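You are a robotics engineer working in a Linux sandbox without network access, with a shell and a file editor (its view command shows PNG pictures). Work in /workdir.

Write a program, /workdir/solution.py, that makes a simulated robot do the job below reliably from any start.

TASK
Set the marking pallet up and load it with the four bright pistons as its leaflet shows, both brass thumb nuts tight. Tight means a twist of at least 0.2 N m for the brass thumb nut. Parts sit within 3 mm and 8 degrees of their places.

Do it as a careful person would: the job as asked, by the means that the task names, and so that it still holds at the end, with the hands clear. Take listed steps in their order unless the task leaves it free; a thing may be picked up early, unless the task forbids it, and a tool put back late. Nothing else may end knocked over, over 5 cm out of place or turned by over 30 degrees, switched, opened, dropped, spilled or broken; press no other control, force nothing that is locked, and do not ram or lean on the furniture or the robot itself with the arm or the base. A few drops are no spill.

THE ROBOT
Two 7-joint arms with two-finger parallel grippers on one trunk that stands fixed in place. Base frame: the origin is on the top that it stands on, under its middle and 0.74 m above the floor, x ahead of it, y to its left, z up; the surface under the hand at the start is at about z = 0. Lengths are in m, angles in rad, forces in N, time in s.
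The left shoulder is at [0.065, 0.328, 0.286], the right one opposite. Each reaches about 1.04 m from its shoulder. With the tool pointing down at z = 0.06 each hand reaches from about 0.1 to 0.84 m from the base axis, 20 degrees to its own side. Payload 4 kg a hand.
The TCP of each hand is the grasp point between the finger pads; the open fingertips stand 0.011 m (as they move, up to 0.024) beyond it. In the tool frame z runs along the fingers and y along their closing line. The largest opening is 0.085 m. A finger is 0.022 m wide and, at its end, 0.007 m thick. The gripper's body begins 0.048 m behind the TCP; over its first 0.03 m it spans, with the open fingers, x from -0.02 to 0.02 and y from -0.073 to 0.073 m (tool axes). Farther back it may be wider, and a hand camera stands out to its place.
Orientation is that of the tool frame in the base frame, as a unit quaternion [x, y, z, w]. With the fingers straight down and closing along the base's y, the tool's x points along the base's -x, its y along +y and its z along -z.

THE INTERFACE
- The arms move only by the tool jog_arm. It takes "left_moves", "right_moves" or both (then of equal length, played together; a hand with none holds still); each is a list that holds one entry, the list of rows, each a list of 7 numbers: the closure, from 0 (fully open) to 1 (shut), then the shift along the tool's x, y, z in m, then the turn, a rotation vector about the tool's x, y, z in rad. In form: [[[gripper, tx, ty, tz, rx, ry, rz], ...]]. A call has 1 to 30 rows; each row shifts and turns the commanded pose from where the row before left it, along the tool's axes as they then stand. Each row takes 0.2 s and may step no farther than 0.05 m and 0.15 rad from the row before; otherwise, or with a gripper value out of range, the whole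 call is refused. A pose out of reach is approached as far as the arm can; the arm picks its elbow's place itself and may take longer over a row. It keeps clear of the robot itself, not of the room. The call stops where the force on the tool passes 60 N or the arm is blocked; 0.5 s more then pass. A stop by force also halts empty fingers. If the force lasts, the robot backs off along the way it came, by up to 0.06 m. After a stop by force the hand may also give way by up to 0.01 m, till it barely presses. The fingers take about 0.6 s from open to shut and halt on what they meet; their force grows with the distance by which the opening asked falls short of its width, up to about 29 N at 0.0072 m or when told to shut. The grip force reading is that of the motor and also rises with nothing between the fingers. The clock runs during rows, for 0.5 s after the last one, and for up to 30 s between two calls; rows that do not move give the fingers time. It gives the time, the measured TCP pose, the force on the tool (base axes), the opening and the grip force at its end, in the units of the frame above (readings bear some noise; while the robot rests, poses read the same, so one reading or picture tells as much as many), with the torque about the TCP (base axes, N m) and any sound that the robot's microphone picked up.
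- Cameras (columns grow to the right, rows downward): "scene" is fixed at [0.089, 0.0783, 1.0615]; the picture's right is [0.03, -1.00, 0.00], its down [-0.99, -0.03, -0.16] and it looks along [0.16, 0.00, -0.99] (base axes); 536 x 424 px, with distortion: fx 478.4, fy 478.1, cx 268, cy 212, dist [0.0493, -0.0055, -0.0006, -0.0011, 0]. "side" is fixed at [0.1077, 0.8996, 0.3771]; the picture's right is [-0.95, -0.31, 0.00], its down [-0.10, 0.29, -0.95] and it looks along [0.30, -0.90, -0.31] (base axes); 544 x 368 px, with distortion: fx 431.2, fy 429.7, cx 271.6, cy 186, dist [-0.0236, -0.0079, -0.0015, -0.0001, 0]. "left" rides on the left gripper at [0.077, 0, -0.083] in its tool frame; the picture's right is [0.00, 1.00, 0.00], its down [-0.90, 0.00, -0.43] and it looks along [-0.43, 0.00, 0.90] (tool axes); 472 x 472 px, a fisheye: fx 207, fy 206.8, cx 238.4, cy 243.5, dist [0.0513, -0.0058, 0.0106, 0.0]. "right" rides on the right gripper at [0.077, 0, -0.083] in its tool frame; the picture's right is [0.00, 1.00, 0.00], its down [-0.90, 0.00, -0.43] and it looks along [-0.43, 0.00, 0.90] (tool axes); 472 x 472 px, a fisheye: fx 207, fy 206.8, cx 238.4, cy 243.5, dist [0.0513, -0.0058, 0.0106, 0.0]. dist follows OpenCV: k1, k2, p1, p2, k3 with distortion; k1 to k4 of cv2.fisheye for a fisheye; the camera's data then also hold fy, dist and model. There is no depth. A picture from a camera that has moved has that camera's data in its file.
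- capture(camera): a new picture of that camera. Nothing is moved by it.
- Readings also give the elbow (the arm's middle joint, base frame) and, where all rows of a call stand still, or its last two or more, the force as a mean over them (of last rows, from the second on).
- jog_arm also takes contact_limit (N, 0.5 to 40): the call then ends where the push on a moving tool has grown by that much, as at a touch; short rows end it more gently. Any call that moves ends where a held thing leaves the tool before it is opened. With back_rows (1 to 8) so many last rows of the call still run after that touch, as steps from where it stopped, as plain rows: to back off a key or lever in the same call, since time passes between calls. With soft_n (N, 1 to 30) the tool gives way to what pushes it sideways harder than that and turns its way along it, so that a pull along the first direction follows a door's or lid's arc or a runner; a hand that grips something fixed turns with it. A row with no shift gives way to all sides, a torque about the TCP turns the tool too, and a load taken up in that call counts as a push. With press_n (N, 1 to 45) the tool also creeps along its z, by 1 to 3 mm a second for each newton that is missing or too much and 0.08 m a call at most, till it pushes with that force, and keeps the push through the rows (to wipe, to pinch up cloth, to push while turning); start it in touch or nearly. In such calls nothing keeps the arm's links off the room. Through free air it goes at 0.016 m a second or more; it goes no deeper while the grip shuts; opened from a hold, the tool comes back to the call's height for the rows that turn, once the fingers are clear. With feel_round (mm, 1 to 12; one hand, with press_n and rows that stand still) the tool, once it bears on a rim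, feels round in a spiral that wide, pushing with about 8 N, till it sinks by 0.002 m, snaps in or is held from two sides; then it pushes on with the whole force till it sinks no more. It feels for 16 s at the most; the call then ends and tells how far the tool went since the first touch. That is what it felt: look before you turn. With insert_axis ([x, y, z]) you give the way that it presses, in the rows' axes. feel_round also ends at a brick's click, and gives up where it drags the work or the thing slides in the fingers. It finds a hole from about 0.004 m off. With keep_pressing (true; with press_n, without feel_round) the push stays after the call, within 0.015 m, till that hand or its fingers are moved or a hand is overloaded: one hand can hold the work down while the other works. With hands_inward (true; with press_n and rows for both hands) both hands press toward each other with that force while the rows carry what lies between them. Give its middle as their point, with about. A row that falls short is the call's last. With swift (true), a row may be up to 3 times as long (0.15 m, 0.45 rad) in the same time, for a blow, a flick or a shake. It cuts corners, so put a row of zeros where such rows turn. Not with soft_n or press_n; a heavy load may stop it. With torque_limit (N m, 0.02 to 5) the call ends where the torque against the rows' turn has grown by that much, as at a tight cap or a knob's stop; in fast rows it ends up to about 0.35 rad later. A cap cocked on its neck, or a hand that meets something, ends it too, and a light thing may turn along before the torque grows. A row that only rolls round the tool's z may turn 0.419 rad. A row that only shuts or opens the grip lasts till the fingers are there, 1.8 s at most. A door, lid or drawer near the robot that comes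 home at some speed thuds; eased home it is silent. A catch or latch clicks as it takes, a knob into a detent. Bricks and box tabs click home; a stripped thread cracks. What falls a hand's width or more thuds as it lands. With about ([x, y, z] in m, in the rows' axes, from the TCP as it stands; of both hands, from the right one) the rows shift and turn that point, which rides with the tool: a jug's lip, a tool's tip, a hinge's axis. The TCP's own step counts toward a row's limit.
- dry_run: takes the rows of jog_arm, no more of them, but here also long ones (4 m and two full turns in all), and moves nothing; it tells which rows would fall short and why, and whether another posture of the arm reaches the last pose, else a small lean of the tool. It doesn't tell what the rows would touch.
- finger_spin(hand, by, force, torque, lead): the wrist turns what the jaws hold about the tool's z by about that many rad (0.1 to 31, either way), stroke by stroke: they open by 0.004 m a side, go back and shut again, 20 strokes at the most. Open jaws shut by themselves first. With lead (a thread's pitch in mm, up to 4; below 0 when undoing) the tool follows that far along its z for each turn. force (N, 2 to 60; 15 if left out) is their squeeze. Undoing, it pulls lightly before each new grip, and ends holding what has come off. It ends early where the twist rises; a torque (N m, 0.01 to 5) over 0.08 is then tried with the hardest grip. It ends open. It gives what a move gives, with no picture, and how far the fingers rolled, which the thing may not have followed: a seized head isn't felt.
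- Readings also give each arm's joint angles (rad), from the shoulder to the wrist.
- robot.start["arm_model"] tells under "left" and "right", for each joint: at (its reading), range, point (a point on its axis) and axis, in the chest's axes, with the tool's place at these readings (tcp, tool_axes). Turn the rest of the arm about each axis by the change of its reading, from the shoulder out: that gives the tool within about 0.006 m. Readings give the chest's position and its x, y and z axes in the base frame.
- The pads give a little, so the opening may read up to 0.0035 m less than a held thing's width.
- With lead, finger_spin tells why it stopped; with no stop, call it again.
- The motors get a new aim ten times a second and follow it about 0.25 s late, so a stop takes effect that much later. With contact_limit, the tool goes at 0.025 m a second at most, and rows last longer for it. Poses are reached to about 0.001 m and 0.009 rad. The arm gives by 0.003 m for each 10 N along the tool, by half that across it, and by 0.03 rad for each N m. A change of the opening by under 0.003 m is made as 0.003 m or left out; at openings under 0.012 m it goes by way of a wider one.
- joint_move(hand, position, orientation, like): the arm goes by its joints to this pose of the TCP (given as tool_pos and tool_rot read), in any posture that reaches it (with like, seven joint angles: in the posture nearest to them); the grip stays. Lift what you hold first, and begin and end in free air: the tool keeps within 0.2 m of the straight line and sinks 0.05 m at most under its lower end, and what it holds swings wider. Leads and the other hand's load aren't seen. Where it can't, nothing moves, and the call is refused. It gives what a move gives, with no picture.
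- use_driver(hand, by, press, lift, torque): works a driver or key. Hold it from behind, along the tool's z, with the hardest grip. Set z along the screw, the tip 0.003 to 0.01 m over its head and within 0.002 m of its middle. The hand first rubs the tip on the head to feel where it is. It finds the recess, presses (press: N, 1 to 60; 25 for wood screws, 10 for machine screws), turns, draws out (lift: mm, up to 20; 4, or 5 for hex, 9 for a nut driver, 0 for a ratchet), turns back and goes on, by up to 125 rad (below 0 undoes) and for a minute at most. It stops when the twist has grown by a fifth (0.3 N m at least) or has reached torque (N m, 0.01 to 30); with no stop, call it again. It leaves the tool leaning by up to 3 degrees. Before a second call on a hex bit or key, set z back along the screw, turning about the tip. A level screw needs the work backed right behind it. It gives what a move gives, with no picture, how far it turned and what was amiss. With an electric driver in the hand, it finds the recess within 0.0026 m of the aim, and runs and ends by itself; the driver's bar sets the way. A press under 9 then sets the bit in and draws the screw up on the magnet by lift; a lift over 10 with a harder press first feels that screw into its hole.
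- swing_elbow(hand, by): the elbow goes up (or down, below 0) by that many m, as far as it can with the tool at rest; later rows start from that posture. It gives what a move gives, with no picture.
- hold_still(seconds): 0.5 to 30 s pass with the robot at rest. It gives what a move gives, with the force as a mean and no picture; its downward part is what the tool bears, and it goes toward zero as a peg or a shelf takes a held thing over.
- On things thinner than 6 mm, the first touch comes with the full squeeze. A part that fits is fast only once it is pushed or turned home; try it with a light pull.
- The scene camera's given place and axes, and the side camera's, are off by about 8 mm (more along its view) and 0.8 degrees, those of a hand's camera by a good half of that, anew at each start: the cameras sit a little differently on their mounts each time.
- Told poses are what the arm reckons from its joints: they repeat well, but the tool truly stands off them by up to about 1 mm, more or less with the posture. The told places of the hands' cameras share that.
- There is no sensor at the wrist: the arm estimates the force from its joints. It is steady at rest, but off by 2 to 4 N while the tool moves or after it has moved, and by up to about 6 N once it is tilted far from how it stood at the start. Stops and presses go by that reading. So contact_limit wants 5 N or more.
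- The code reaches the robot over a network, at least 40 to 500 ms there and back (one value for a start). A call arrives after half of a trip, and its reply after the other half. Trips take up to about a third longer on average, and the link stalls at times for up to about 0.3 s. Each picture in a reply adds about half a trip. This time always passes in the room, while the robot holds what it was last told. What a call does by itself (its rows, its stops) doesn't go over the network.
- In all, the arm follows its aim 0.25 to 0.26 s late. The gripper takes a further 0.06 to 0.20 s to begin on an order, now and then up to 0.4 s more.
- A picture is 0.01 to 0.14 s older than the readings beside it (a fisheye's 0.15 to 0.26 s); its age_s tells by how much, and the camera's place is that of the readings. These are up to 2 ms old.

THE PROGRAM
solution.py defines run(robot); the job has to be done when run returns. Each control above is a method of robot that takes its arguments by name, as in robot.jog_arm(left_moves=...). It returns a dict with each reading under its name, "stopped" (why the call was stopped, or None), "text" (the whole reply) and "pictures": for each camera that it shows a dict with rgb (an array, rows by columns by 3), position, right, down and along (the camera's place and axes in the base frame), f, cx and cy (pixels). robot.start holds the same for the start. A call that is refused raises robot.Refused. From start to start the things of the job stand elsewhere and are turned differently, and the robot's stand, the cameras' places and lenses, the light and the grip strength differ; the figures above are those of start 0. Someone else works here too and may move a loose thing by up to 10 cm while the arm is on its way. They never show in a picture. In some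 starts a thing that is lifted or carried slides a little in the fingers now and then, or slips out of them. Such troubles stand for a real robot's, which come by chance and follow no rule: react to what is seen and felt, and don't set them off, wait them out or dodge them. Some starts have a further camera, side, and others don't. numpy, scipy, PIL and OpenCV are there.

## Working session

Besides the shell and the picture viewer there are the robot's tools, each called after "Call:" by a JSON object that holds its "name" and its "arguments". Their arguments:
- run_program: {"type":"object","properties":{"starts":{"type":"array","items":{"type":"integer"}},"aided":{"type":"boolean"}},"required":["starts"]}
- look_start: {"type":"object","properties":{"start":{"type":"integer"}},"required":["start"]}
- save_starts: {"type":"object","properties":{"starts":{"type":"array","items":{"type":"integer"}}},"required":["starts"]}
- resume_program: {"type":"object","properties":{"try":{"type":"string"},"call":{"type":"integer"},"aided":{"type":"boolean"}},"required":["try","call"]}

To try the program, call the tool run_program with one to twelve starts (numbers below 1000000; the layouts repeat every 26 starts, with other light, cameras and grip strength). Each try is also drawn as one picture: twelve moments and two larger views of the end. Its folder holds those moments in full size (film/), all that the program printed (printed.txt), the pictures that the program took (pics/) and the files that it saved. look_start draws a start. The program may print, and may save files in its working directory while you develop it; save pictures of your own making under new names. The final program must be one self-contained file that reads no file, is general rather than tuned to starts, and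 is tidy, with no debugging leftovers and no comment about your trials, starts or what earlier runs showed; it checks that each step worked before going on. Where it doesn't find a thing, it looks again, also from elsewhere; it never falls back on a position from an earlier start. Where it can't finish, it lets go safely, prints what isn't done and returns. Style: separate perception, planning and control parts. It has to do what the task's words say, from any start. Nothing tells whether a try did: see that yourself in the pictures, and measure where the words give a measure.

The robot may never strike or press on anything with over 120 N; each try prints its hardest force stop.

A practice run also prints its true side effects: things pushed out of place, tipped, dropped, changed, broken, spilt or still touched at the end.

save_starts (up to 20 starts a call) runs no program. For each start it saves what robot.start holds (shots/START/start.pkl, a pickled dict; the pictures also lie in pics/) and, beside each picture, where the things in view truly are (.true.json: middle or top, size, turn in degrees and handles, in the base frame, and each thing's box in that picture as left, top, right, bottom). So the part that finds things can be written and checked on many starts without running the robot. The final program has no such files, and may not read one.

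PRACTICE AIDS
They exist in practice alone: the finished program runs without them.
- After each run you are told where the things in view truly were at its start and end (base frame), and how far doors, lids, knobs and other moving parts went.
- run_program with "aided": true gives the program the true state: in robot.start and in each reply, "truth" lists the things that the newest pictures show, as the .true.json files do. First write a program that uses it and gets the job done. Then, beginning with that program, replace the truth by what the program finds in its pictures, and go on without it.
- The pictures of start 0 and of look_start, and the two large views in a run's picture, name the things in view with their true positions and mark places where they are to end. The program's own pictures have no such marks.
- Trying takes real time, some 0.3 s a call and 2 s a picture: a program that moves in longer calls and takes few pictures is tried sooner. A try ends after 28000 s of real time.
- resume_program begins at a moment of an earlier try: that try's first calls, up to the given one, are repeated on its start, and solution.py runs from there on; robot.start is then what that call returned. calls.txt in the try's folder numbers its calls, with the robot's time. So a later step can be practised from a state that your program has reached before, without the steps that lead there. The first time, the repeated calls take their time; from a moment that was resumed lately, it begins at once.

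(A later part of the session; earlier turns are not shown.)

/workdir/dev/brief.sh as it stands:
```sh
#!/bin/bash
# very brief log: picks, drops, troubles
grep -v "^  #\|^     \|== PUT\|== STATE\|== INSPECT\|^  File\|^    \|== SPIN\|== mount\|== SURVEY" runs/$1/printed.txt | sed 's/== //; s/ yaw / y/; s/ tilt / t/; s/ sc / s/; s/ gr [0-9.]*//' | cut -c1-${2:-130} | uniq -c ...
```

Call:
{"name": "run_program", "arguments": {"starts": [68,69,72,73,74]}}

```text
start 68: the program ran to its end; ended at 1499 s after 505 calls; force stops 0; side effects: none; picture: runs/031_start68/film.png
truly, at the start (base frame, m): marking pallet middle [0.35, 0.153, 0.045], turned -172.0 degrees; blue spigot middle [0.142, 0.424, 0.017], turned -10.0 degrees; index pin middle [0.611, 0.468, 0.016], turned -95.0 degrees; wide bright piston middle [0.154, 0.228, 0.023], turned 26.0 degrees; red spigot middle [0.257, 0.36, 0.031], turned -1.0 degrees; index pin middle [0.165, 0.295, 0.016], turned 158.0 degrees; narrow bright piston middle [0.175, -0.057, 0.02], turned 61.0 degrees; red spigot middle [0.328, 0.456, 0.031], turned -1.0 degrees; index pin middle [0.158, 0.159, 0.016], turned 14.0 degrees; narrow bright piston middle [0.249, -0.081, 0.02], turned 91.0 degrees; blue spigot middle [0.258, 0.458, 0.027], turned 1.0 degrees; index pin middle [0.606, 0.411, 0.016], turned 48.0 degrees; wide bright piston middle [0.142, 0.086, 0.023], turned -165.0 degrees; spacer sleeve middle [0.442, 0.479, 0.046], turned -91.0 degrees; spacer sleeve middle [0.441, 0.431, 0.046], turned -91.0 degrees; mask plate middle [0.398, -0.146, 0.013], turned -94.0 degrees
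truly, at the end (base frame, m): marking pallet middle [0.35, 0.153, 0.045], turned -172.0 degrees; blue spigot middle [0.318, 0.095, 0.025], turned 9.0 degrees; index pin middle [0.3, 0.229, 0.024], turned -58.0 degrees; wide bright piston middle [0.316, 0.108, 0.047], turned 12.0 degrees; red spigot middle [0.303, 0.201, 0.029], turned -172.0 degrees; index pin middle [0.378, 0.239, 0.024], turned -135.0 degrees; narrow bright piston middle [0.395, 0.119, 0.051], turned 8.0 degrees; red spigot middle [0.398, 0.104, 0.029], turned 8.0 degrees; index pin middle [0.322, 0.066, 0.024], turned -4.0 degrees; narrow bright piston middle [0.305, 0.187, 0.051], turned -175.0 degrees; blue spigot middle [0.383, 0.21, 0.025], turned -171.0 degrees; index pin middle [0.401, 0.077, 0.024], turned -124.0 degrees; wide bright piston middle [0.385, 0.197, 0.047], turned -169.0 degrees; spacer sleeve middle [0.438, 0.165, 0.044], turned -143.0 degrees; spacer sleeve middle [0.263, 0.141, 0.044], turned -98.0 degrees; mask plate middle [0.351, 0.153, 0.083], turned -172.0 degrees
t_limit': 9} [262.  140.8 111.4] e[-0.4  0.1  0.1] F[-2.8  0.6 -1. ] op 43.9 t 1267 
  #484 l finge {'by': 15.0, 'force': 15, 'torque': 0.32000000000000006, 'lead': 1.25} [263.  140.9 109.1] e F[ 0.4 -1.1 -0.6] op 41.6 t 1330 fingers rolled: 14.137 | strokes: 6
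  #485 l jog_a  [263.  141.  109.1] e[0.  0.1 0. ] F[ 0.4 -1.2 -0.6] op 44.4 t 1331 
  #486 l jog_a {'contact_limit': 9} [263.1 140.9 108. ] e[ 0.7  0.2 -0.3] F[-0.2 -1.8 -0.7] op 44.4 t 1332 
  #487 l finge {'by': 15.0, 'force': 15, 'torque': 0.32000000000000006, 'lead': 1.25} [263.2 141.1 104.9] e F[-2.1 -1.6 -1.1] op 41.2 t 1403 fingers rolled: 14.992 | strokes: 6
  #488 l jog_a  [263.2 141.1 104.8] e[ 0.   0.  -0.1] F[-2.1 -1.6 -1.1] op 43.9 t 1404 
  #489 l jog_a {'contact_limit': 9} [262.2 141.1 106.1] e[-0.2  0.4  0.8] F[-2.3 -1.  -1.3] op 43.9 t 1406 
  #490 l finge {'by': 15.0, 'force': 15, 'torque': 0.32000000000000006, 'lead': 1.25} [263.  140.8 105. ] e F[-1.4 -0.7 -1.5] op 39.1 t 1459 fingers rolled: 9.25 | strokes: 5 | stopped: the twist at the wrist rose to the torque asked for
  #491 l jog_a  [263.  140.8 104.9] e[ 0.   0.  -0.1] F[-1.5  0.4 -1.1] op 26.0 t 1460 
  #492 l jog_a  [263.3 140.7 104.9] e[ 0.3 -0.1 -0.1] F[-3.3 -0.9 -1.4] op 26.0 t 1462 
  #493 l jog_a  [263.4 140.8 104.9] e[ 0.4  0.  -0.1] F[-2.6 -0.6 -1.4] op 35.2 t 1463 
== TWIST 0.550
  #494 l jog_a  [263.3 140.8 104.8] e[ 0.3  0.  -0.2] F[-2.6 -0.6 -1.5] op 44.4 t 1464 
  #495 l jog_a  [262.2 140.8 155.2] e[-0.8  0.   0.2] F[-2.  -0.4 -1.4] op 44.4 t 1466 
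  #496 capture
     seated thumb nut (262.0 140.8 73.6) yaw -172.3 tilt 0.1 sc 0.88 gr 0.88 S vs release d [ 0.4 -0.2  0.1] r [ 0.1  0.1 -0. ] vs goal d [ 0.4 -0.2  0.1] r [0.1 0.1 0. ]
== INSPECT
  #497 l joint  [245.6 119.5 158.1] e F[-2.7  0.9 -2.9] op 44.4 t 1475 
  #498 l joint  [275.3  52.6 154. ] e F[-1.4 -0.3 -0.7] op 44.4 t 1483 
  #499 l jog_a  [275.3  52.6 153.9] e[ 0.  -0.3 -0.4] F[-1.3 -0.4 -0.6] op 84.9 t 1484 
  #500 capture
  #501 l joint  [447.6  75.1 154.2] e F[-1.6  0.6 -2.4] op 84.9 t 1488 
  #502 l jog_a  [447.2  75.  154.3] e[-0.  -0.5  0. ] F[-1.6  0.6 -2.3] op 84.9 t 1489 
  #503 capture
     pallet sup 0.90 n 456 d [ 0.2 -0.   0.3] r [-0.1  0.   0.1]
     pallet sup 0.83 n 420 d [-0.4  0.   0.1] r [-0.1 -0.   0. ]
  #504 l joint  [516.4 395.8 328.4] e F[-1.8 -0.3 -0.7] op 84.9 t 1495 
  #505 l joint  [307.4 623.7 497.3] e F[-0.3  0.2 -0.7] op 84.9 t 1499 
The pallet is set up and loaded; both nuts are tight.
real 1020 s cpu 104 s calls 505

start 69: the program ran to its end; ended at 1309 s after 500 calls; force stops 0; side effects: none; picture: runs/031_start69/film.png
truly, at the start (base frame, m): marking pallet middle [0.352, 0.058, 0.045], turned -88.0 degrees; blue spigot middle [0.256, 0.426, 0.016], turned 111.0 degrees; index pin middle [0.179, 0.119, 0.016], turned 155.0 degrees; wide bright piston middle [0.292, -0.191, 0.023], turned -122.0 degrees; red spigot middle [0.255, 0.249, 0.031], turned 0.0 degrees; index pin middle [0.424, 0.428, 0.016], turned -127.0 degrees; narrow bright piston middle [0.168, -0.009, 0.02], turned -28.0 degrees; red spigot middle [0.113, 0.117, 0.018], turned -16.0 degrees; index pin middle [0.162, 0.198, 0.016], turned 119.0 degrees; narrow bright piston middle [0.191, -0.27, 0.02], turned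 -58.0 degrees; blue spigot middle [0.325, 0.251, 0.027], turned 0.0 degrees; index pin middle [0.493, -0.031, 0.016], turned 171.0 degrees; wide bright piston middle [0.071, -0.099, 0.023], turned 90.0 degrees; spacer sleeve middle [0.438, 0.37, 0.046], turned -90.0 degrees; spacer sleeve middle [0.438, 0.322, 0.046], turned -90.0 degrees; mask plate middle [0.426, -0.19, 0.013], turned -93.0 degrees
truly, at the end (base frame, m): marking pallet middle [0.352, 0.058, 0.045], turned -88.0 degrees; blue spigot middle [0.298, 0.095, 0.025], turned -87.0 degrees; index pin middle [0.272, 0.015, 0.024], turned 52.0 degrees; wide bright piston middle [0.394, 0.019, 0.047], turned -87.0 degrees; red spigot middle [0.405, 0.099, 0.029], turned 93.0 degrees; index pin middle [0.432, 0.101, 0.024], turned 131.0 degrees; narrow bright piston middle [0.39, 0.098, 0.051], turned -87.0 degrees; red spigot middle [0.3, 0.015, 0.029], turned -88.0 degrees; index pin middle [0.269, 0.094, 0.024], turned 46.0 degrees; narrow bright piston middle [0.314, 0.015, 0.051], turned -87.0 degrees; blue spigot middle [0.406, 0.02, 0.025], turned 92.0 degrees; index pin middle [0.436, 0.02, 0.024], turned 173.0 degrees; wide bright piston middle [0.31, 0.096, 0.047], turned 93.0 degrees; spacer sleeve middle [0.348, 0.145, 0.044], turned -117.0 degrees; spacer sleeve middle [0.356, -0.03, 0.044], turned -162.0 degrees; mask plate middle [0.353, 0.057, 0.083], turned -88.0 degrees
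 -29.9 154.4] e[ 0.  -0.2  0.1] F[-1.7  1.6  2.4] op 44.0 t 1093 
  #479 l jog_a {'contact_limit': 9} [355.6 -29.9 110.5] e[-0.2 -0.2 -0.8] F[-2.   1.9  3.6] op 44.0 t 1095 
  #480 l finge {'by': 15.0, 'force': 15, 'torque': 0.32000000000000006, 'lead': 1.25} [355.6 -29.6 108.6] e F[-2.6 -0.5  1.4] op 41.3 t 1157 fingers rolled: 14.992 | strokes: 6
  #481 l jog_a  [355.6 -29.6 108.6] e[0. 0. 0.] F[-2.6 -0.7  1.3] op 44.3 t 1158 
  #482 l jog_a {'contact_limit': 9} [355.6 -29.8 108.5] e[-0.2 -0.1  0.2] F[-2.3 -0.6  1.7] op 44.3 t 1159 
  #483 l finge {'by': 15.0, 'force': 15, 'torque': 0.32000000000000006, 'lead': 1.25} [355.4 -30.6 105.4] e F[-4.3  0.7  2.7] op 39.2 t 1230 fingers rolled: 14.992 | strokes: 6
  #484 l jog_a  [355.5 -30.6 105.4] e[0.1 0.  0. ] F[-4.4  0.8  2.7] op 44.3 t 1230 
  #485 l jog_a {'contact_limit': 9} [355.8 -29.5 105.3] e[0.  0.2 0. ] F[-3.1  0.8  1.2] op 44.3 t 1231 
  #486 l finge {'by': 15.0, 'force': 15, 'torque': 0.32000000000000006, 'lead': 1.25} [355.9 -30.7 105.4] e F[-2.5 -1.4  3.5] op 39.2 t 1282 fingers rolled: 7.906 | strokes: 5 | stopped: the twist at the wrist rose to the torque asked for
  #487 l jog_a  [355.9 -30.7 105.3] e[ 0.   0.  -0.1] F[-2.4 -1.5  3.7] op 25.9 t 1284 
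  #488 l jog_a  [355.9 -30.5 105.3] e[ 0.   0.2 -0.1] F[-2.9 -0.5  2.5] op 26.5 t 1284 
  #489 l jog_a  [355.9 -30.6 105.3] e[ 0.   0.1 -0.1] F[-2.1 -0.4  2.6] op 35.6 t 1286 
== TWIST 0.430
  #490 l jog_a  [355.9 -30.6 105.3] e[ 0.   0.1 -0.1] F[-2.1 -0.4  2.5] op 44.8 t 1287 
  #491 l jog_a  [355.6 -30.9 155.3] e[-0.3 -0.2 -0.1] F[-1.   1.5  1.3] op 44.8 t 1288 
  #492 capture
     seated thumb nut (355.8 -30.7 73.7) yaw -87.6 tilt 0.1 sc 0.81 gr 0.88 S vs release d [ 1.  -0.   0.2] r [ 0.   0.1 -0. ] vs goal d [ 1.  -0.   0.2] r [0.  0.1 0. ]
== INSPECT
  #493 l joint  [429.3 -39.2 154.3] e F[-2.4  2.6  2.5] op 44.8 t 1295 
  #494 l jog_a  [429.4 -39.2 154.3] e[0.3 0.2 0. ] F[-2.6  2.7  2.5] op 84.8 t 1296 
  #495 capture
  #496 l joint  [428.7 156.6 155.1] e F[-2.8 -0.6  2.3] op 84.8 t 1298 
  #497 l jog_a  [428.9 156.2 154.9] e[-0.2  0.4  0.6] F[-3.  -0.7  2.5] op 84.8 t 1299 
  #498 capture
     pallet sup 0.89 n 467 d [0.3 0.1 0.2] r [-0.1 -0.2 -0.1]
     pallet sup 0.90 n 484 d [ 0.2  0.2 -0.4] r [-0.1 -0.2 -0. ]
  #499 l joint  [487.6 424.7 322.5] e F[-1.7 -0.2  2.9] op 84.8 t 1304 
  #500 l joint  [307.8 623.7 497.7] e F[-1.2  0.4  3.3] op 84.8 t 1309 
The pallet is set up and loaded; both nuts are tight.
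real 965 s cpu 97 s calls 500

start 72: the program ran to its end; ended at 1770 s after 663 calls; force stops 0; side effects: none; picture: runs/031_start72/film.png
truly, at the start (base frame, m): marking pallet middle [0.359, 0.058, 0.045], turned -91.0 degrees; blue spigot middle [0.208, 0.368, 0.027], turned 1.0 degrees; index pin middle [0.663, 0.36, 0.016], turned 7.0 degrees; wide bright piston middle [0.278, -0.153, 0.023], turned -80.0 degrees; red spigot middle [0.164, 0.288, 0.028], turned 93.0 degrees; index pin middle [0.576, 0.329, 0.016], turned -39.0 degrees; narrow bright piston middle [0.098, -0.027, 0.02], turned 165.0 degrees; red spigot middle [0.278, 0.367, 0.031], turned 1.0 degrees; index pin middle [0.596, 0.293, 0.016], turned -86.0 degrees; narrow bright piston middle [0.207, -0.024, 0.02], turned 65.0 degrees; blue spigot middle [0.197, 0.12, 0.017], turned -30.0 degrees; index pin middle [0.495, -0.052, 0.016], turned -179.0 degrees; wide bright piston middle [0.226, -0.238, 0.023], turned -174.0 degrees; spacer sleeve middle [0.39, 0.393, 0.046], turned -89.0 degrees; spacer sleeve middle [0.391, 0.345, 0.046], turned -89.0 degrees; mask plate middle [0.426, -0.241, 0.013], turned -84.0 degrees
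truly, at the end (base frame, m): marking pallet middle [0.358, 0.058, 0.045], turned -91.0 degrees; blue spigot middle [0.307, 0.098, 0.025], turned -91.0 degrees; index pin middle [0.276, 0.019, 0.024], turned 77.0 degrees; wide bright piston middle [0.398, 0.017, 0.047], turned -95.0 degrees; red spigot middle [0.414, 0.097, 0.029], turned 90.0 degrees; index pin middle [0.277, 0.098, 0.024], turned -130.0 degrees; narrow bright piston middle [0.399, 0.098, 0.051], turned -86.0 degrees; red spigot middle [0.304, 0.019, 0.029], turned -92.0 degrees; narrow bright piston middle [0.318, 0.019, 0.051], turned 87.0 degrees; blue spigot middle [0.41, 0.017, 0.025], turned 88.0 degrees; index pin middle [0.441, 0.097, 0.024], turned -164.0 degrees; wide bright piston middle [0.319, 0.098, 0.047], turned 88.0 degrees; spacer sleeve middle [0.36, 0.145, 0.044], turned -141.0 degrees; spacer sleeve middle [0.357, -0.03, 0.044], turned -134.0 degrees; mask plate middle [0.359, 0.058, 0.083], turned -91.0 degrees; lot tag middle [0.273, -0.028, 0.038], turned -91.0 degrees

  #641 l jog_a  [357.4 -29.4 154.1] e[ 0.1  0.3 -0.2] F[-0.8 -0.5  0.9] op 44.0 t 1552 
  #642 l jog_a {'contact_limit': 9} [357.3 -30.1 110.9] e[ 0.  -0.4 -0.4] F[0.9 0.5 1.7] op 44.0 t 1554 
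  #643 l finge {'by': 15.0, 'force': 15, 'torque': 0.32000000000000006, 'lead': 1.25} [357.4 -30.2 107.6] e F[-0.9 -0.4  1.1] op 41.2 t 1615 fingers rolled: 14.486 | strokes: 6
  #644 l jog_a  [357.4 -30.2 107.6] e[0. 0. 0.] F[-0.9 -0.4  1.2] op 44.0 t 1617 
  #645 l jog_a {'contact_limit': 9} [357.5 -30.1 108.7] e[ 0.2 -0.4  0.4] F[-0.9  0.6  0.7] op 44.0 t 1618 
  #646 l finge {'by': 15.0, 'force': 15, 'torque': 0.32000000000000006, 'lead': 1.25} [357.6 -29.6 106.9] e F[ 0.5 -0.8  0.7] op 39.2 t 1688 fingers rolled: 14.992 | strokes: 6
  #647 l jog_a  [357.6 -29.6 106.8] e[ 0.   0.  -0.1] F[ 0.5 -0.7  0.7] op 44.0 t 1689 
  #648 l jog_a {'contact_limit': 9} [357.5 -29.6 105.8] e[0.2 0.1 0.5] F[-0.1 -0.4  1.5] op 44.0 t 1690 
  #649 l finge {'by': 15.0, 'force': 15, 'torque': 0.32000000000000006, 'lead': 1.25} [357.2 -30.4 105.1] e F[-0.8  0.9  1.2] op 39.2 t 1742 fingers rolled: 8.36 | strokes: 5 | stopped: the twist at the wrist rose to the torque asked for
  #650 l jog_a  [357.2 -30.4 105.1] e[0. 0. 0.] F[-1.2  1.3  1.2] op 26.0 t 1744 
  #651 l jog_a  [357.3 -30.1 105.1] e[0.1 0.3 0. ] F[-0.4  0.2  2.1] op 26.4 t 1745 
  #652 l jog_a  [357.3 -30.2 105.1] e[0.1 0.2 0. ] F[0.5 0.  1.9] op 35.6 t 1746 
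== TWIST 0.570
  #653 l jog_a  [357.3 -30.1 104.9] e[ 0.1  0.3 -0.2] F[0.5 0.  1.9] op 44.4 t 1747 
  #654 l jog_a  [357.4 -30.3 155.7] e[0.2 0.1 0.6] F[ 0.  -1.4 -0.2] op 44.4 t 1749 
  #655 capture
     seated thumb nut (356.9 -30.0 73.5) yaw -90.7 tilt 0.0 sc 0.85 gr 0.89 S vs release d [ 0.3 -0.4 -0. ] r [ 0. -0. -0.] vs goal d [ 0.3 -0.4 -0. ] r [ 0. -0.  0.]
== INSPECT
  #656 l joint  [435.5 -39.7 154.2] e F[-1.1  0.2  0.1] op 44.4 t 1754 
  #657 l jog_a  [435.4 -39.6 153.9] e[ 0.1 -0.3 -0.4] F[-1.5 -1.   0.8] op 85.2 t 1756 
  #658 capture
  #659 l joint  [435.  156.6 155.1] e F[-0.8 -0.2  1.7] op 85.2 t 1758 
  #660 l jog_a  [435.2 156.1 154.7] e[-0.1  0.2  0.4] F[-0.4 -0.8  0.9] op 85.2 t 1759 
  #661 capture
     pallet sup 0.90 n 471 d [-0.   0.1 -0.2] r [-0.  -0.2 -0. ]
     pallet sup 0.91 n 470 d [ 0.  -0.4 -0.2] r [ 0. -0. -0.]
  #662 l joint  [489.7 427.4 323.2] e F[ 0.  -1.1  1.2] op 85.2 t 1765 
  #663 l joint  [308.  623.3 497.2] e F[0.  0.  0.1] op 85.2 t 1770 
The pallet is set up and loaded; both nuts are tight.
real 1294 s cpu 191 s calls 663

start 73: the program ran to its end; ended at 3977 s after 1243 calls; force stops 0; side effects: pal board tipped; pal board on the floor; pal sleeve0 on the floor; pal nut0 on the floor; pal sleeve1 on the floor; pal nut1 on the floor; picture: runs/031_start73/film.png
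truly, at the start (base frame, m): marking pallet middle [0.3, 0.516, 0.045], turned -92.0 degrees; blue spigot middle [0.131, 0.834, 0.019], turned -127.0 degrees; index pin middle [0.599, 0.759, 0.016], turned 15.0 degrees; wide bright piston middle [0.026, 0.436, 0.023], turned -161.0 degrees; red spigot middle [0.191, 0.709, 0.031], turned 0.0 degrees; index pin middle [0.467, 0.53, 0.016], turned -30.0 degrees; narrow bright piston middle [0.213, 0.343, 0.02], turned -159.0 degrees; red spigot middle [0.261, 0.806, 0.031], turned 0.0 degrees; index pin middle [0.433, 0.458, 0.016], turned -130.0 degrees; narrow bright piston middle [0.139, 0.592, 0.02], turned 180.0 degrees; blue spigot middle [0.261, 0.711, 0.027], turned 0.0 degrees; index pin middle [0.585, 0.795, 0.016], turned -19.0 degrees; wide bright piston middle [0.192, 0.233, 0.023], turned 66.0 degrees; spacer sleeve middle [0.375, 0.829, 0.046], turned -90.0 degrees; spacer sleeve middle [0.374, 0.781, 0.046], turned -90.0 degrees; mask plate middle [0.373, 0.242, 0.013], turned -85.0 degrees
truly, at the end (base frame, m): marking pallet middle [0.3, 0.516, 0.045], turned -92.0 degrees; blue spigot middle [0.351, 0.475, 0.025], turned 89.0 degrees; index pin middle [0.22, 0.558, 0.024], turned -102.0 degrees; wide bright piston middle [0.026, 0.436, 0.023], turned -161.0 degrees; red spigot middle [0.355, 0.554, 0.029], turned 89.0 degrees; index pin middle [0.414, 0.529, 0.016], turned -150.0 degrees; narrow bright piston middle [0.213, 0.343, 0.02], turned -159.0 degrees; red spigot middle [0.244, 0.478, 0.029], turned -92.0 degrees; index pin middle [0.38, 0.474, 0.024], turned -112.0 degrees; narrow bright piston middle [0.139, 0.592, 0.02], turned 180.0 degrees; blue spigot middle [0.249, 0.557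, 0.025], turned -91.0 degrees; index pin middle [0.383, 0.554, 0.024], turned -169.0 degrees; wide bright piston middle [0.192, 0.233, 0.023], turned 66.0 degrees; spacer sleeve middle [-0.103, 0.527, -0.731], turned -30.0 degrees; spacer sleeve middle [0.124, 0.787, -0.731], turned -147.0 degrees; mask plate middle [0.373, 0.242, 0.013], turned -85.0 degrees
) yaw -166.0 tilt 180.0 sc 0.87 gr 0.92 S d [-0.2  0.2  0. ] r [-0.   0.  -0.8]
  #1228 l jog_a  [419.9 525.4  95.1] e[-0.9 -0.  -0.4] F[-0.1  1.5 -0.4] op 22.8 t 3872 stops so far: 1
  #1229 l jog_a {'contact_limit': 9} [420.6 525.1  44. ] e[-0.2 -0.3 18.5] F[-1.8  1.4  4.4] op 22.8 t 3876 stops so far: 1 | stopped in row 13: TOUCH
  #1230 l jog_a  [420.4 525.4  94.6] e[-0.4 -0.  -0.9] F[-1.   1.1 -2.9] op 22.8 t 3877 stops so far: 1
the fingers met something on their way to the index pin
== STATE 1230 index pin
== PICK index pin (414.7 528.9 15.8) yaw -166.0 tilt 180.0 sc 0.87 gr 0.92 S left cost 43.4 pitch 180 grip 0 STAGE180 31.0s
  #1231 l joint  [421.4 530.5  95.3] e F[-0.5  0.9 -1.2] op 22.8 t 3918 stops so far: 1
  #1232 l jog_a  [421.4 530.6  95.4] e[ 0.1 -0.6 -0.1] F[-0.4  0.8 -1.2] op 22.8 t 3919 stops so far: 1
  #1233 capture
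     focus index pin (414.7 529.1 15.8) yaw -90.0 tilt 180.0 sc 0.86 gr 0.89 S d [ 0.1 -0.1  0. ] r [ 0.   0.  -0.2]
  #1234 l jog_a  [421.4 530.6  95.4] e[ 0.  -0.7 -0.1] F[-0.6  0.9 -1.4] op 22.8 t 3922 stops so far: 1
  #1235 l jog_a {'contact_limit': 9} [421.8 531.2  47.7] e[ 0.4 -0.1 22.2] F[0.2 0.9 2.9] op 22.8 t 3926 stops so far: 1 | stopped in row 12: TOUCH
  #1236 l jog_a  [420.7 531.3  95.3] e[-0.7  0.  -0.2] F[-1.1  1.1 -2.3] op 22.8 t 3927 stops so far: 1
the fingers met something on their way to the index pin
== STATE 1236 index pin
== PICK index pin (414.7 529.1 15.8) yaw -90.0 tilt 180.0 sc 0.86 gr 0.89 S left cost 44.7 pitch 155 grip 0 STAGE180 29.9s
  #1237 l joint  [454.3 532.   90.7] e F[-1.5  0.6 -0.7] op 22.8 t 3959 stops so far: 1
  #1238 l jog_a  [454.6 532.1  91.1] e[ 0.3 -0.2 -0.1] F[-1.5  0.6 -0.7] op 22.8 t 3960 stops so far: 1
  #1239 capture
     focus index pin (415.1 529.1 15.8) yaw -9.5 tilt 180.0 sc 0.95 gr 0.92 S d [ 0.3 -0.  -0. ] r [0. 0. 1.]
  #1240 l jog_a  [454.6 532.1  91.1] e[-0.1 -0.2 -0.1] F[-1.6  0.6 -0.8] op 22.8 t 3963 stops so far: 1
  #1241 l jog_a {'contact_limit': 9} [433.8 530.4  46.7] e[ 8.6  0.4 18.9] F[-1.3  1.9  4.6] op 22.8 t 3966 stops so far: 1 | stopped in row 13: TOUCH
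  #1242 l jog_a  [453.7 532.   89.4] e[-1.  -0.3 -1.8] F[-1.1  1.3 -1.3] op 22.8 t 3968 stops so far: 1
the fingers met something on their way to the index pin
  #1243 l joint  [307.5 623.4 497. ] e F[ 0.5  1.8 -0.9] op 22.8 t 3977 stops so far: 1
Not done: 1 x index pin, 2 x wide piston, 2 x narrow piston, 1 x key, 2 x spacer sleeve, 1 x mask plate, 2 x thumb nut
real 1952 s cpu 549 s calls 1243

start 74: the program ran to its end; ended at 1371 s after 534 calls; force stops 0; side effects: none; picture: runs/031_start74/film.png
truly, at the start (base frame, m): marking pallet middle [0.386, 0.068, 0.045], turned -87.0 degrees; blue spigot middle [0.193, 0.357, 0.016], turned -22.0 degrees; index pin middle [0.329, 0.424, 0.016], turned -84.0 degrees; wide bright piston middle [0.228, -0.114, 0.023], turned 20.0 degrees; red spigot middle [0.132, -0.033, 0.018], turned -104.0 degrees; index pin middle [0.569, 0.41, 0.016], turned 104.0 degrees; narrow bright piston middle [0.178, -0.242, 0.02], turned -174.0 degrees; red spigot middle [0.13, 0.056, 0.018], turned 30.0 degrees; index pin middle [0.082, 0.184, 0.016], turned 162.0 degrees; narrow bright piston middle [0.246, -0.2, 0.02], turned -176.0 degrees; blue spigot middle [0.325, 0.251, 0.027], turned 0.0 degrees; index pin middle [0.575, 0.37, 0.016], turned 73.0 degrees; wide bright piston middle [0.33, -0.161, 0.023], turned 5.0 degrees; spacer sleeve middle [0.438, 0.37, 0.046], turned -90.0 degrees; spacer sleeve middle [0.438, 0.322, 0.046], turned -90.0 degrees; mask plate middle [0.457, -0.178, 0.013], turned -90.0 degrees
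truly, at the end (base frame, m): marking pallet middle [0.386, 0.068, 0.045], turned -87.0 degrees; blue spigot middle [0.44, 0.03, 0.025], turned 93.0 degrees; index pin middle [0.466, 0.112, 0.024], turned -156.0 degrees; wide bright piston middle [0.228, -0.114, 0.023], turned 20.0 degrees; red spigot middle [0.334, 0.022, 0.029], turned -75.0 degrees; index pin middle [0.47, 0.032, 0.024], turned 2.0 degrees; narrow bright piston middle [0.178, -0.242, 0.02], turned -174.0 degrees; red spigot middle [0.438, 0.11, 0.029], turned 93.0 degrees; index pin middle [0.56, 0.34, 0.016], turned -90.0 degrees; narrow bright piston middle [0.246, -0.2, 0.02], turned -176.0 degrees; blue spigot middle [0.332, 0.105, 0.025], turned -87.0 degrees; index pin middle [0.302, 0.104, 0.024], turned 31.0 degrees; wide bright piston middle [0.33, -0.161, 0.023], turned 5.0 degrees; spacer sleeve middle [0.438, 0.37, 0.046], turned -90.0 degrees; spacer sleeve middle [0.438, 0.322, 0.046], turned -90.0 degrees; mask plate middle [0.457, -0.178, 0.013], turned -90.0 degrees
eft cost 41.7 pitch 180 grip 0 STAGE178 37.3s
  #514 l joint  [562.5 339.6 100.3] e F[ 0.  -0.1  1.6] op 22.9 t 1343 
  #515 l jog_a  [562.5 339.4 100.4] e[ 0.3  0.1 -0.3] F[ 0.  -0.2  1.9] op 40.0 t 1344 
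  #516 capture
     focus index pin (560.4 340.1 16.0) yaw -159.4 tilt 178.1 sc 0.85 gr 0.93 L d [ 0.   0.3 -0. ] r [-0.6 -1.9 -0.1]
  #517 l jog_a  [562.5 341.9 101.6] e[ 0.4 -0.3  0.9] F[ 0.4 -0.2  0. ] op 40.0 t 1345 
  #518 l jog_a {'contact_limit': 9} [560.4 341.   30.7] e[-0.3  0.6 -0.1] F[0.3 0.  1.3] op 40.0 t 1349 
  #519 capture
     focus index pin (560.0 340.0 16.1) yaw 67.8 tilt 178.1 sc 0.68 gr 0.63 L d [-0.1 -0.3 -0.1] r [0.9 1.8 0.1]
  #520 l jog_a {'contact_limit': 9} [561.1 340.   31. ] e[0.6 0.1 0.1] F[0.6 1.1 0.7] op 40.0 t 1350 
  #521 l jog_a  [561.  339.8  30.9] e[ 0.5 -0.1  0. ] F[0.6 1.3 0.8] op 14.1 t 1351 
  #522 l jog_a  [560.4 339.6 150.9] e[-0.1 -0.3  0.2] F[ 0.6  0.1 -1.2] op 14.1 t 1353 
== PUT (560.2 339.9 16.0) yaw 75.0 tilt 178.5 cost 40.2
  #523 l joint  [561.3 340.  150.5] e F[0.3 0.  0.2] op 14.1 t 1354 
  #524 l jog_a  [561.2 340.  150.7] e[ 0.1  0.3 -0.1] F[0.3 0.1 0.2] op 14.1 t 1355 
  #525 capture
     held sup 0.71 n 60 shift [-0.   0.5 -0.3] rot [ 0.  -0.1  0. ]
     pallet sup 0.85 n 716 d [-0.1  0.1  0. ] r [0.1 0.1 0.1]
  #526 l jog_a  [561.2 340.  150.7] e[-0.1 -0.2 -0.1] F[ 0.3 -0.1  0.3] op 14.1 t 1356 
  #527 l jog_a {'contact_limit': 12} [560.6 340.   37.7] e[-0.7 -0.2  0.1] F[1.  0.1 2.3] op 14.1 t 1362 
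  #528 capture
     held sup 0.70 n 79 shift [0.2 0.3 0.5] rot [ 0.1 -0.   0. ]
     pallet sup 0.75 n 211 d [0.2 0.  0.2] r [ 0. -0. -0.]
  #529 l jog_a {'contact_limit': 8} [561.1 339.9  30.8] e[-0.2 -0.3  5.7] F[-0.1  0.2  2.4] op 14.1 t 1364 stopped in row 5: TOUCH
  #530 l jog_a  [561.1 340.   30.7] e[-0.2 -0.2 -0.1] F[0.  0.  1.9] op 22.9 t 1364 
  #531 l jog_a  [561.1 340.3  81.2] e[-0.2  0.1  0.4] F[ 0.7 -0.1  0.8] op 22.9 t 1366 
  #532 capture
     seated index pin (560.3 339.5 15.8) yaw 80.2 tilt 178.6 sc 0.81 gr 0.81 L vs release d [ 0.2  0.1 -0.2] r [ 0.  -0.  -0.1] vs goal 
     focus index pin (560.5 339.4 16.1) yaw 78.0 tilt 178.2 sc 0.81 gr 0.84 L d [ 0.   0.2 -0.3] r [0.4 0.  0.1]
  #533 l jog_a  [560.7 340.2 150.9] e[-0.6 -0.   0.1] F[0.1 0.3 0.6] op 22.9 t 1368 
  #534 l joint  [307.9 623.3 497.3] e F[ 1.2 -2.   0.3] op 22.9 t 1371 
Not done: 1 x index pin, 2 x wide piston, 2 x narrow piston, 1 x key, 2 x spacer sleeve, 1 x mask plate, 2 x thumb nut
real 1244 s cpu 663 s calls 534
```

```bash
cd /workdir && dev/brief.sh 031_start73 150 | head -120
```

```text
PICK blue spigot (143.6 826.0 15.8) y-128.2 t20.1 s0.89 L left cost 1.7 pitch 8 grip 0 goal 3.3s
PICK blue spigot (261.4 722.9 20.0) y-0.3 t0.0 s0.93 S left cost 0.4 pitch 0 grip 0 goal 0.1s
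PICK red spigot (191.5 723.3 20.0) y-0.5 t0.0 s0.95 S left cost 0.5 pitch 0 grip 0 goal 1.9s
PICK red spigot (262.3 820.2 20.0) y-0.4 t0.0 s0.86 S left cost 1.0 pitch 8 grip 0 goal 0.4s
PICK index pin (585.6 794.1 16.0) y-0.3 t0.0 s1.12 S left cost 1.2 pitch 8 grip 0 goal 3.8s
PICK index pin (434.2 457.7 16.0) y-0.4 t0.0 s1.12 S left cost 0.5 pitch 0 grip 0 goal 0.6s
PICK index pin (599.7 758.3 16.0) y-0.7 t0.0 s1.05 S left cost 2.8 pitch 8 grip 0 goal 5.2s
      4 found no blue spigot
PICK index pin (220.2 557.6 24.0) y-90.1 t0.0 s0.98 S left cost 1.6 pitch 0 grip 0 goal 4.3s
the index pin is in its place already
PICK index pin (467.6 530.3 16.0) y0.6 t0.0 s0.98 S left cost 0.7 pitch 0 grip 0 goal 1.1s
the index pin is not where it was seen
      3 found no index pin
found no way to bring the index pin to its place
      3 found no index pin
PICK index pin (407.7 520.9 16.0) y1.2 t0.0 s0.75 S left cost 2.9 pitch 15 grip 0 goal 6.6s
the index pin is not where it was seen
PICK index pin (414.5 528.5 15.8) y-10.6 t180.0 s0.67 S left cost 42.7 pitch 180 grip 0 STAGE180 27.8s
the fingers met something on their way to the index pin
PICK index pin (414.7 529.2 15.8) y-14.0 t180.0 s0.84 S left cost 42.7 pitch 180 grip 0 STAGE180 28.4s
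the fingers met something on their way to the index pin
PICK index pin (414.9 529.2 15.8) y-3.6 t180.0 s0.83 S left cost 43.2 pitch 180 grip 0 STAGE180 29.5s
the fingers met something on their way to the index pin
PICK index pin (414.7 528.9 15.8) y-166.0 t180.0 s0.87 S left cost 43.4 pitch 180 grip 0 STAGE180 31.0s
the fingers met something on their way to the index pin
PICK index pin (414.7 529.1 15.8) y-90.0 t180.0 s0.86 S left cost 44.7 pitch 155 grip 0 STAGE180 29.9s
the fingers met something on their way to the index pin
Not done: 1 x index pin, 2 x wide piston, 2 x narrow piston, 1 x key, 2 x spacer sleeve, 1 x mask plate, 2 x thumb nut
real 1952 s cpu 549 s calls 1243
```

View /workdir/runs/031_start73/film.png

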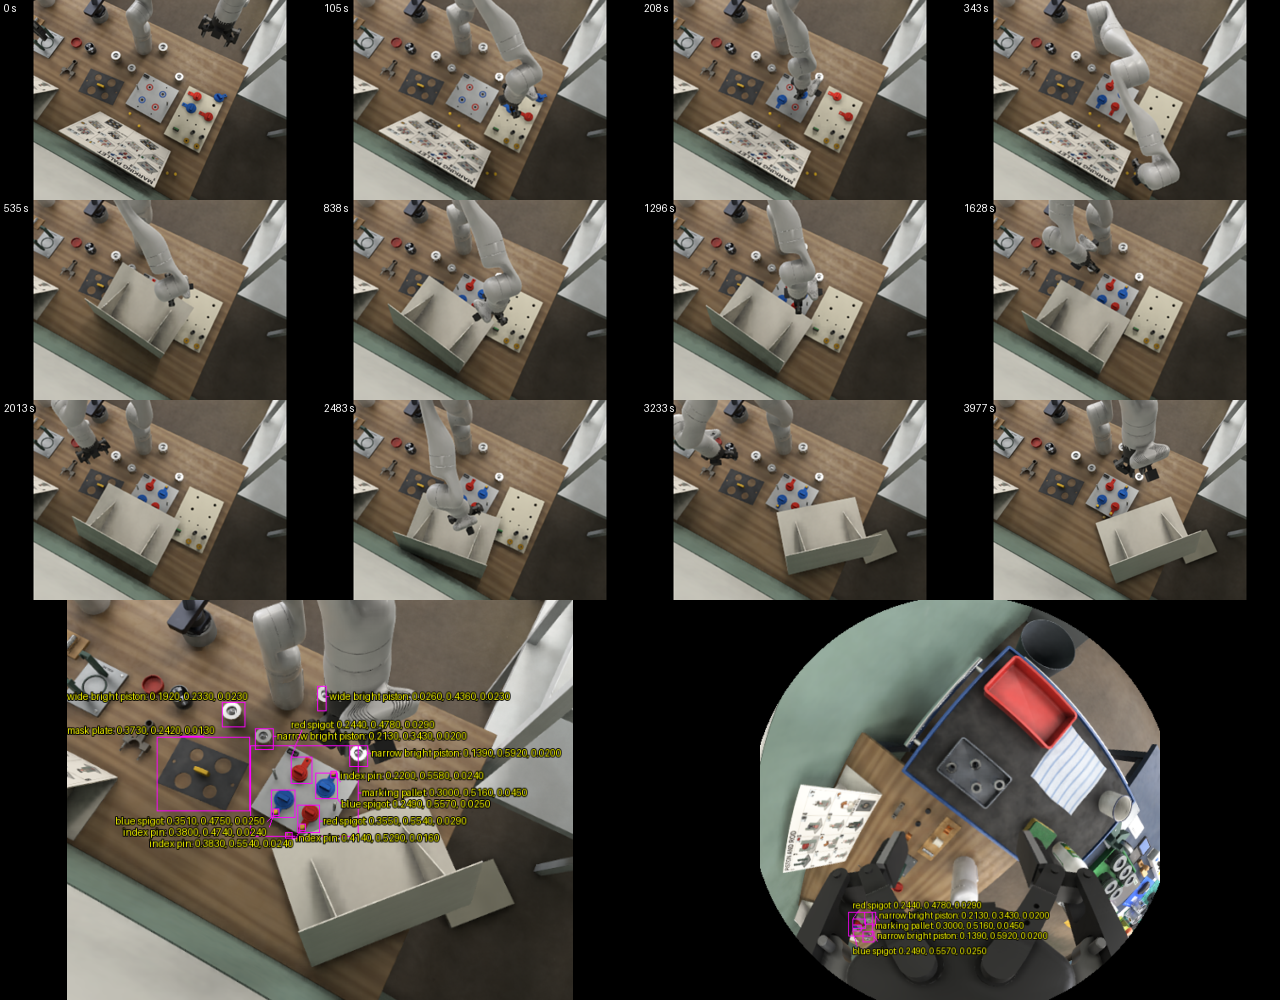

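```bash
cd /workdir && grep -n "== PICK\|== SURVEY\|== LAYOUT\|leaflet" runs/031_start73/printed.txt | head -20 | cut -c1-200; head -30 runs/031_start73/printed.txt | cut -c1-250; ls runs/031_start73/film
```

```text
48:== SURVEY
68:== PICK blue spigot (143.6 826.0 15.8) yaw -128.2 tilt 20.1 sc 0.89 gr 1.42 L left cost 1.7 pitch 8 grip 0 goal 3.3s
106:== PICK blue spigot (261.4 722.9 20.0) yaw -0.3 tilt 0.0 sc 0.93 gr 0.83 S left cost 0.4 pitch 0 grip 0 goal 0.1s
147:== PICK red spigot (191.5 723.3 20.0) yaw -0.5 tilt 0.0 sc 0.95 gr 0.57 S left cost 0.5 pitch 0 grip 0 goal 1.9s
178:== PICK red spigot (262.3 820.2 20.0) yaw -0.4 tilt 0.0 sc 0.86 gr 0.81 S left cost 1.0 pitch 8 grip 0 goal 0.4s
218:== PICK index pin (585.6 794.1 16.0) yaw -0.3 tilt 0.0 sc 1.12 gr 0.83 S left cost 1.2 pitch 8 grip 0 goal 3.8s
253:== PICK index pin (434.2 457.7 16.0) yaw -0.4 tilt 0.0 sc 1.12 gr 1.17 S left cost 0.5 pitch 0 grip 0 goal 0.6s
287:== PICK index pin (599.7 758.3 16.0) yaw -0.7 tilt 0.0 sc 1.05 gr 0.85 S left cost 2.8 pitch 8 grip 0 goal 5.2s
763:== PICK index pin (220.2 557.6 24.0) yaw -90.1 tilt 0.0 sc 0.98 gr 0.91 S left cost 1.6 pitch 0 grip 0 goal 4.3s
822:== PICK index pin (467.6 530.3 16.0) yaw 0.6 tilt 0.0 sc 0.98 gr 0.70 S left cost 0.7 pitch 0 grip 0 goal 1.1s
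1511:== PICK index pin (407.7 520.9 16.0) yaw 1.2 tilt 0.0 sc 0.75 gr 1.48 S left cost 2.9 pitch 15 grip 0 goal 6.6s
1529:== PICK index pin (414.5 528.5 15.8) yaw -10.6 tilt 180.0 sc 0.67 gr 0.96 S left cost 42.7 pitch 180 grip 0 STAGE180 27.8s
1539:== PICK index pin (414.7 529.2 15.8) yaw -14.0 tilt 180.0 sc 0.84 gr 0.91 S left cost 42.7 pitch 180 grip 0 STAGE180 28.4s
1549:== PICK index pin (414.9 529.2 15.8) yaw -3.6 tilt 180.0 sc 0.83 gr 0.92 S left cost 43.2 pitch 180 grip 0 STAGE180 29.5s
1559:== PICK index pin (414.7 528.9 15.8) yaw -166.0 tilt 180.0 sc 0.87 gr 0.92 S left cost 43.4 pitch 180 grip 0 STAGE180 31.0s
1569:== PICK index pin (414.7 529.1 15.8) yaw -90.0 tilt 180.0 sc 0.86 gr 0.89 S left cost 44.7 pitch 155 grip 0 STAGE180 29.9s
  #1 r joint  [ 508.4 -320.6  442.3] e F[ 0.4 -0.9  0.6] op 85.3 t 6 
  #2 r joint  [ 307.7 -623.7  497.2] e F[ 0.2  0.7 -1.6] op 85.3 t 10 
  #3 l joint  [350.1 572.1 294.7] e F[-0.6  1.2 -0.3] op 85.3 t 24 
  #4 l jog_a  [350.1 572.2 294.8] e[ 0.2 -0.1 -0.2] F[-0.5  1.1 -0.1] op 85.3 t 25 
  #5 capture
  #6 l joint  [315.4 398.9 166.2] e F[0.8 0.1 0.2] op 85.3 t 41 
  #7 l jog_a  [315.4 398.9 166.3] e[ 0.   0.6 -0.5] F[ 0.7  0.1 -0.1] op 85.3 t 42 
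  #8 capture
  #9 l joint  [285.9 481.3 121.2] e F[ 1.4 -1.2  0.1] op 85.3 t 48 
  #10 l jog_a  [286.  481.3 121.3] e[ 0.2 -0.4  0.5] F[ 1.6 -1.2 -0.1] op 85.3 t 50 
  #11 capture
  #12 l joint  [359.7 555.  207.1] e F[-1.3 -1.  -1.3] op 85.3 t 58 
  #13 l jog_a  [359.7 555.  207.2] e[0.1 0.1 0.4] F[-1.6 -1.1 -1.2] op 85.3 t 58 
  #14 capture
  #15 l joint  [185.4 568.1 167. ] e F[ 1.4 -0.7 -0.1] op 85.3 t 75 
  #16 l jog_a  [185.4 568.1 167. ] e[0.3 0.1 0.2] F[ 1.6 -0.6 -0.1] op 85.3 t 76 
  #17 capture
     + blue spigot (260.7 725.8 13.7) yaw -0.4 tilt 3.9 sc 0.80 gr 1.92 L
     + red spigot (191.2 722.2 20.0) yaw 1.1 tilt 0.0 sc 0.80 gr 2.04 S
     + red spigot (263.3 818.1 18.8) yaw 0.6 tilt 12.9 sc 0.75 gr 2.15 L
     + mask plate (373.4 241.7 0.0) yaw 95.1 tilt 0.0 sc 0.91 gr 2.25 S
     + index pin (433.8 457.3 16.0) yaw 0.1 tilt 0.0 sc 0.81 gr 1.86 S
     + index pin (468.1 529.4 16.0) yaw 0.2 tilt 0.0 sc 0.77 gr 1.90 S
     + thumb nut (422.6 771.0 20.0) yaw -0.0 tilt 0.0 sc 0.80 gr 2.16 S
     + thumb nut (422.9 827.2 20.0) yaw -0.0 tilt 0.0 sc 0.79 gr 2.33 S
     + narrow piston (213.6 342.5 -0.0) yaw 19.9 tilt 0.0 sc 0.86 gr 1.89 S bore 0.0
     + narrow piston (139.4 590.9 -0.0) yaw -0.1 tilt 0.0 sc 0.87 gr 1.85 S bore 0.0
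     + key (396.1 699.6 20.0) yaw 86.4 tilt 0.0 sc 0.75 gr 1.92 S
     + spacer sleeve (374.6 779.9 20.0) yaw 0.0 tilt 0.0 sc 0.77 gr 2.09 S
     update 4.6 s
00_0s.png
01_105s.png
02_208s.png
03_343s.png
04_535s.png
05_838s.png
06_1296s.png
07_1628s.png
08_2013s.png
09_2483s.png
10_3233s.png
11_3977s.png
```

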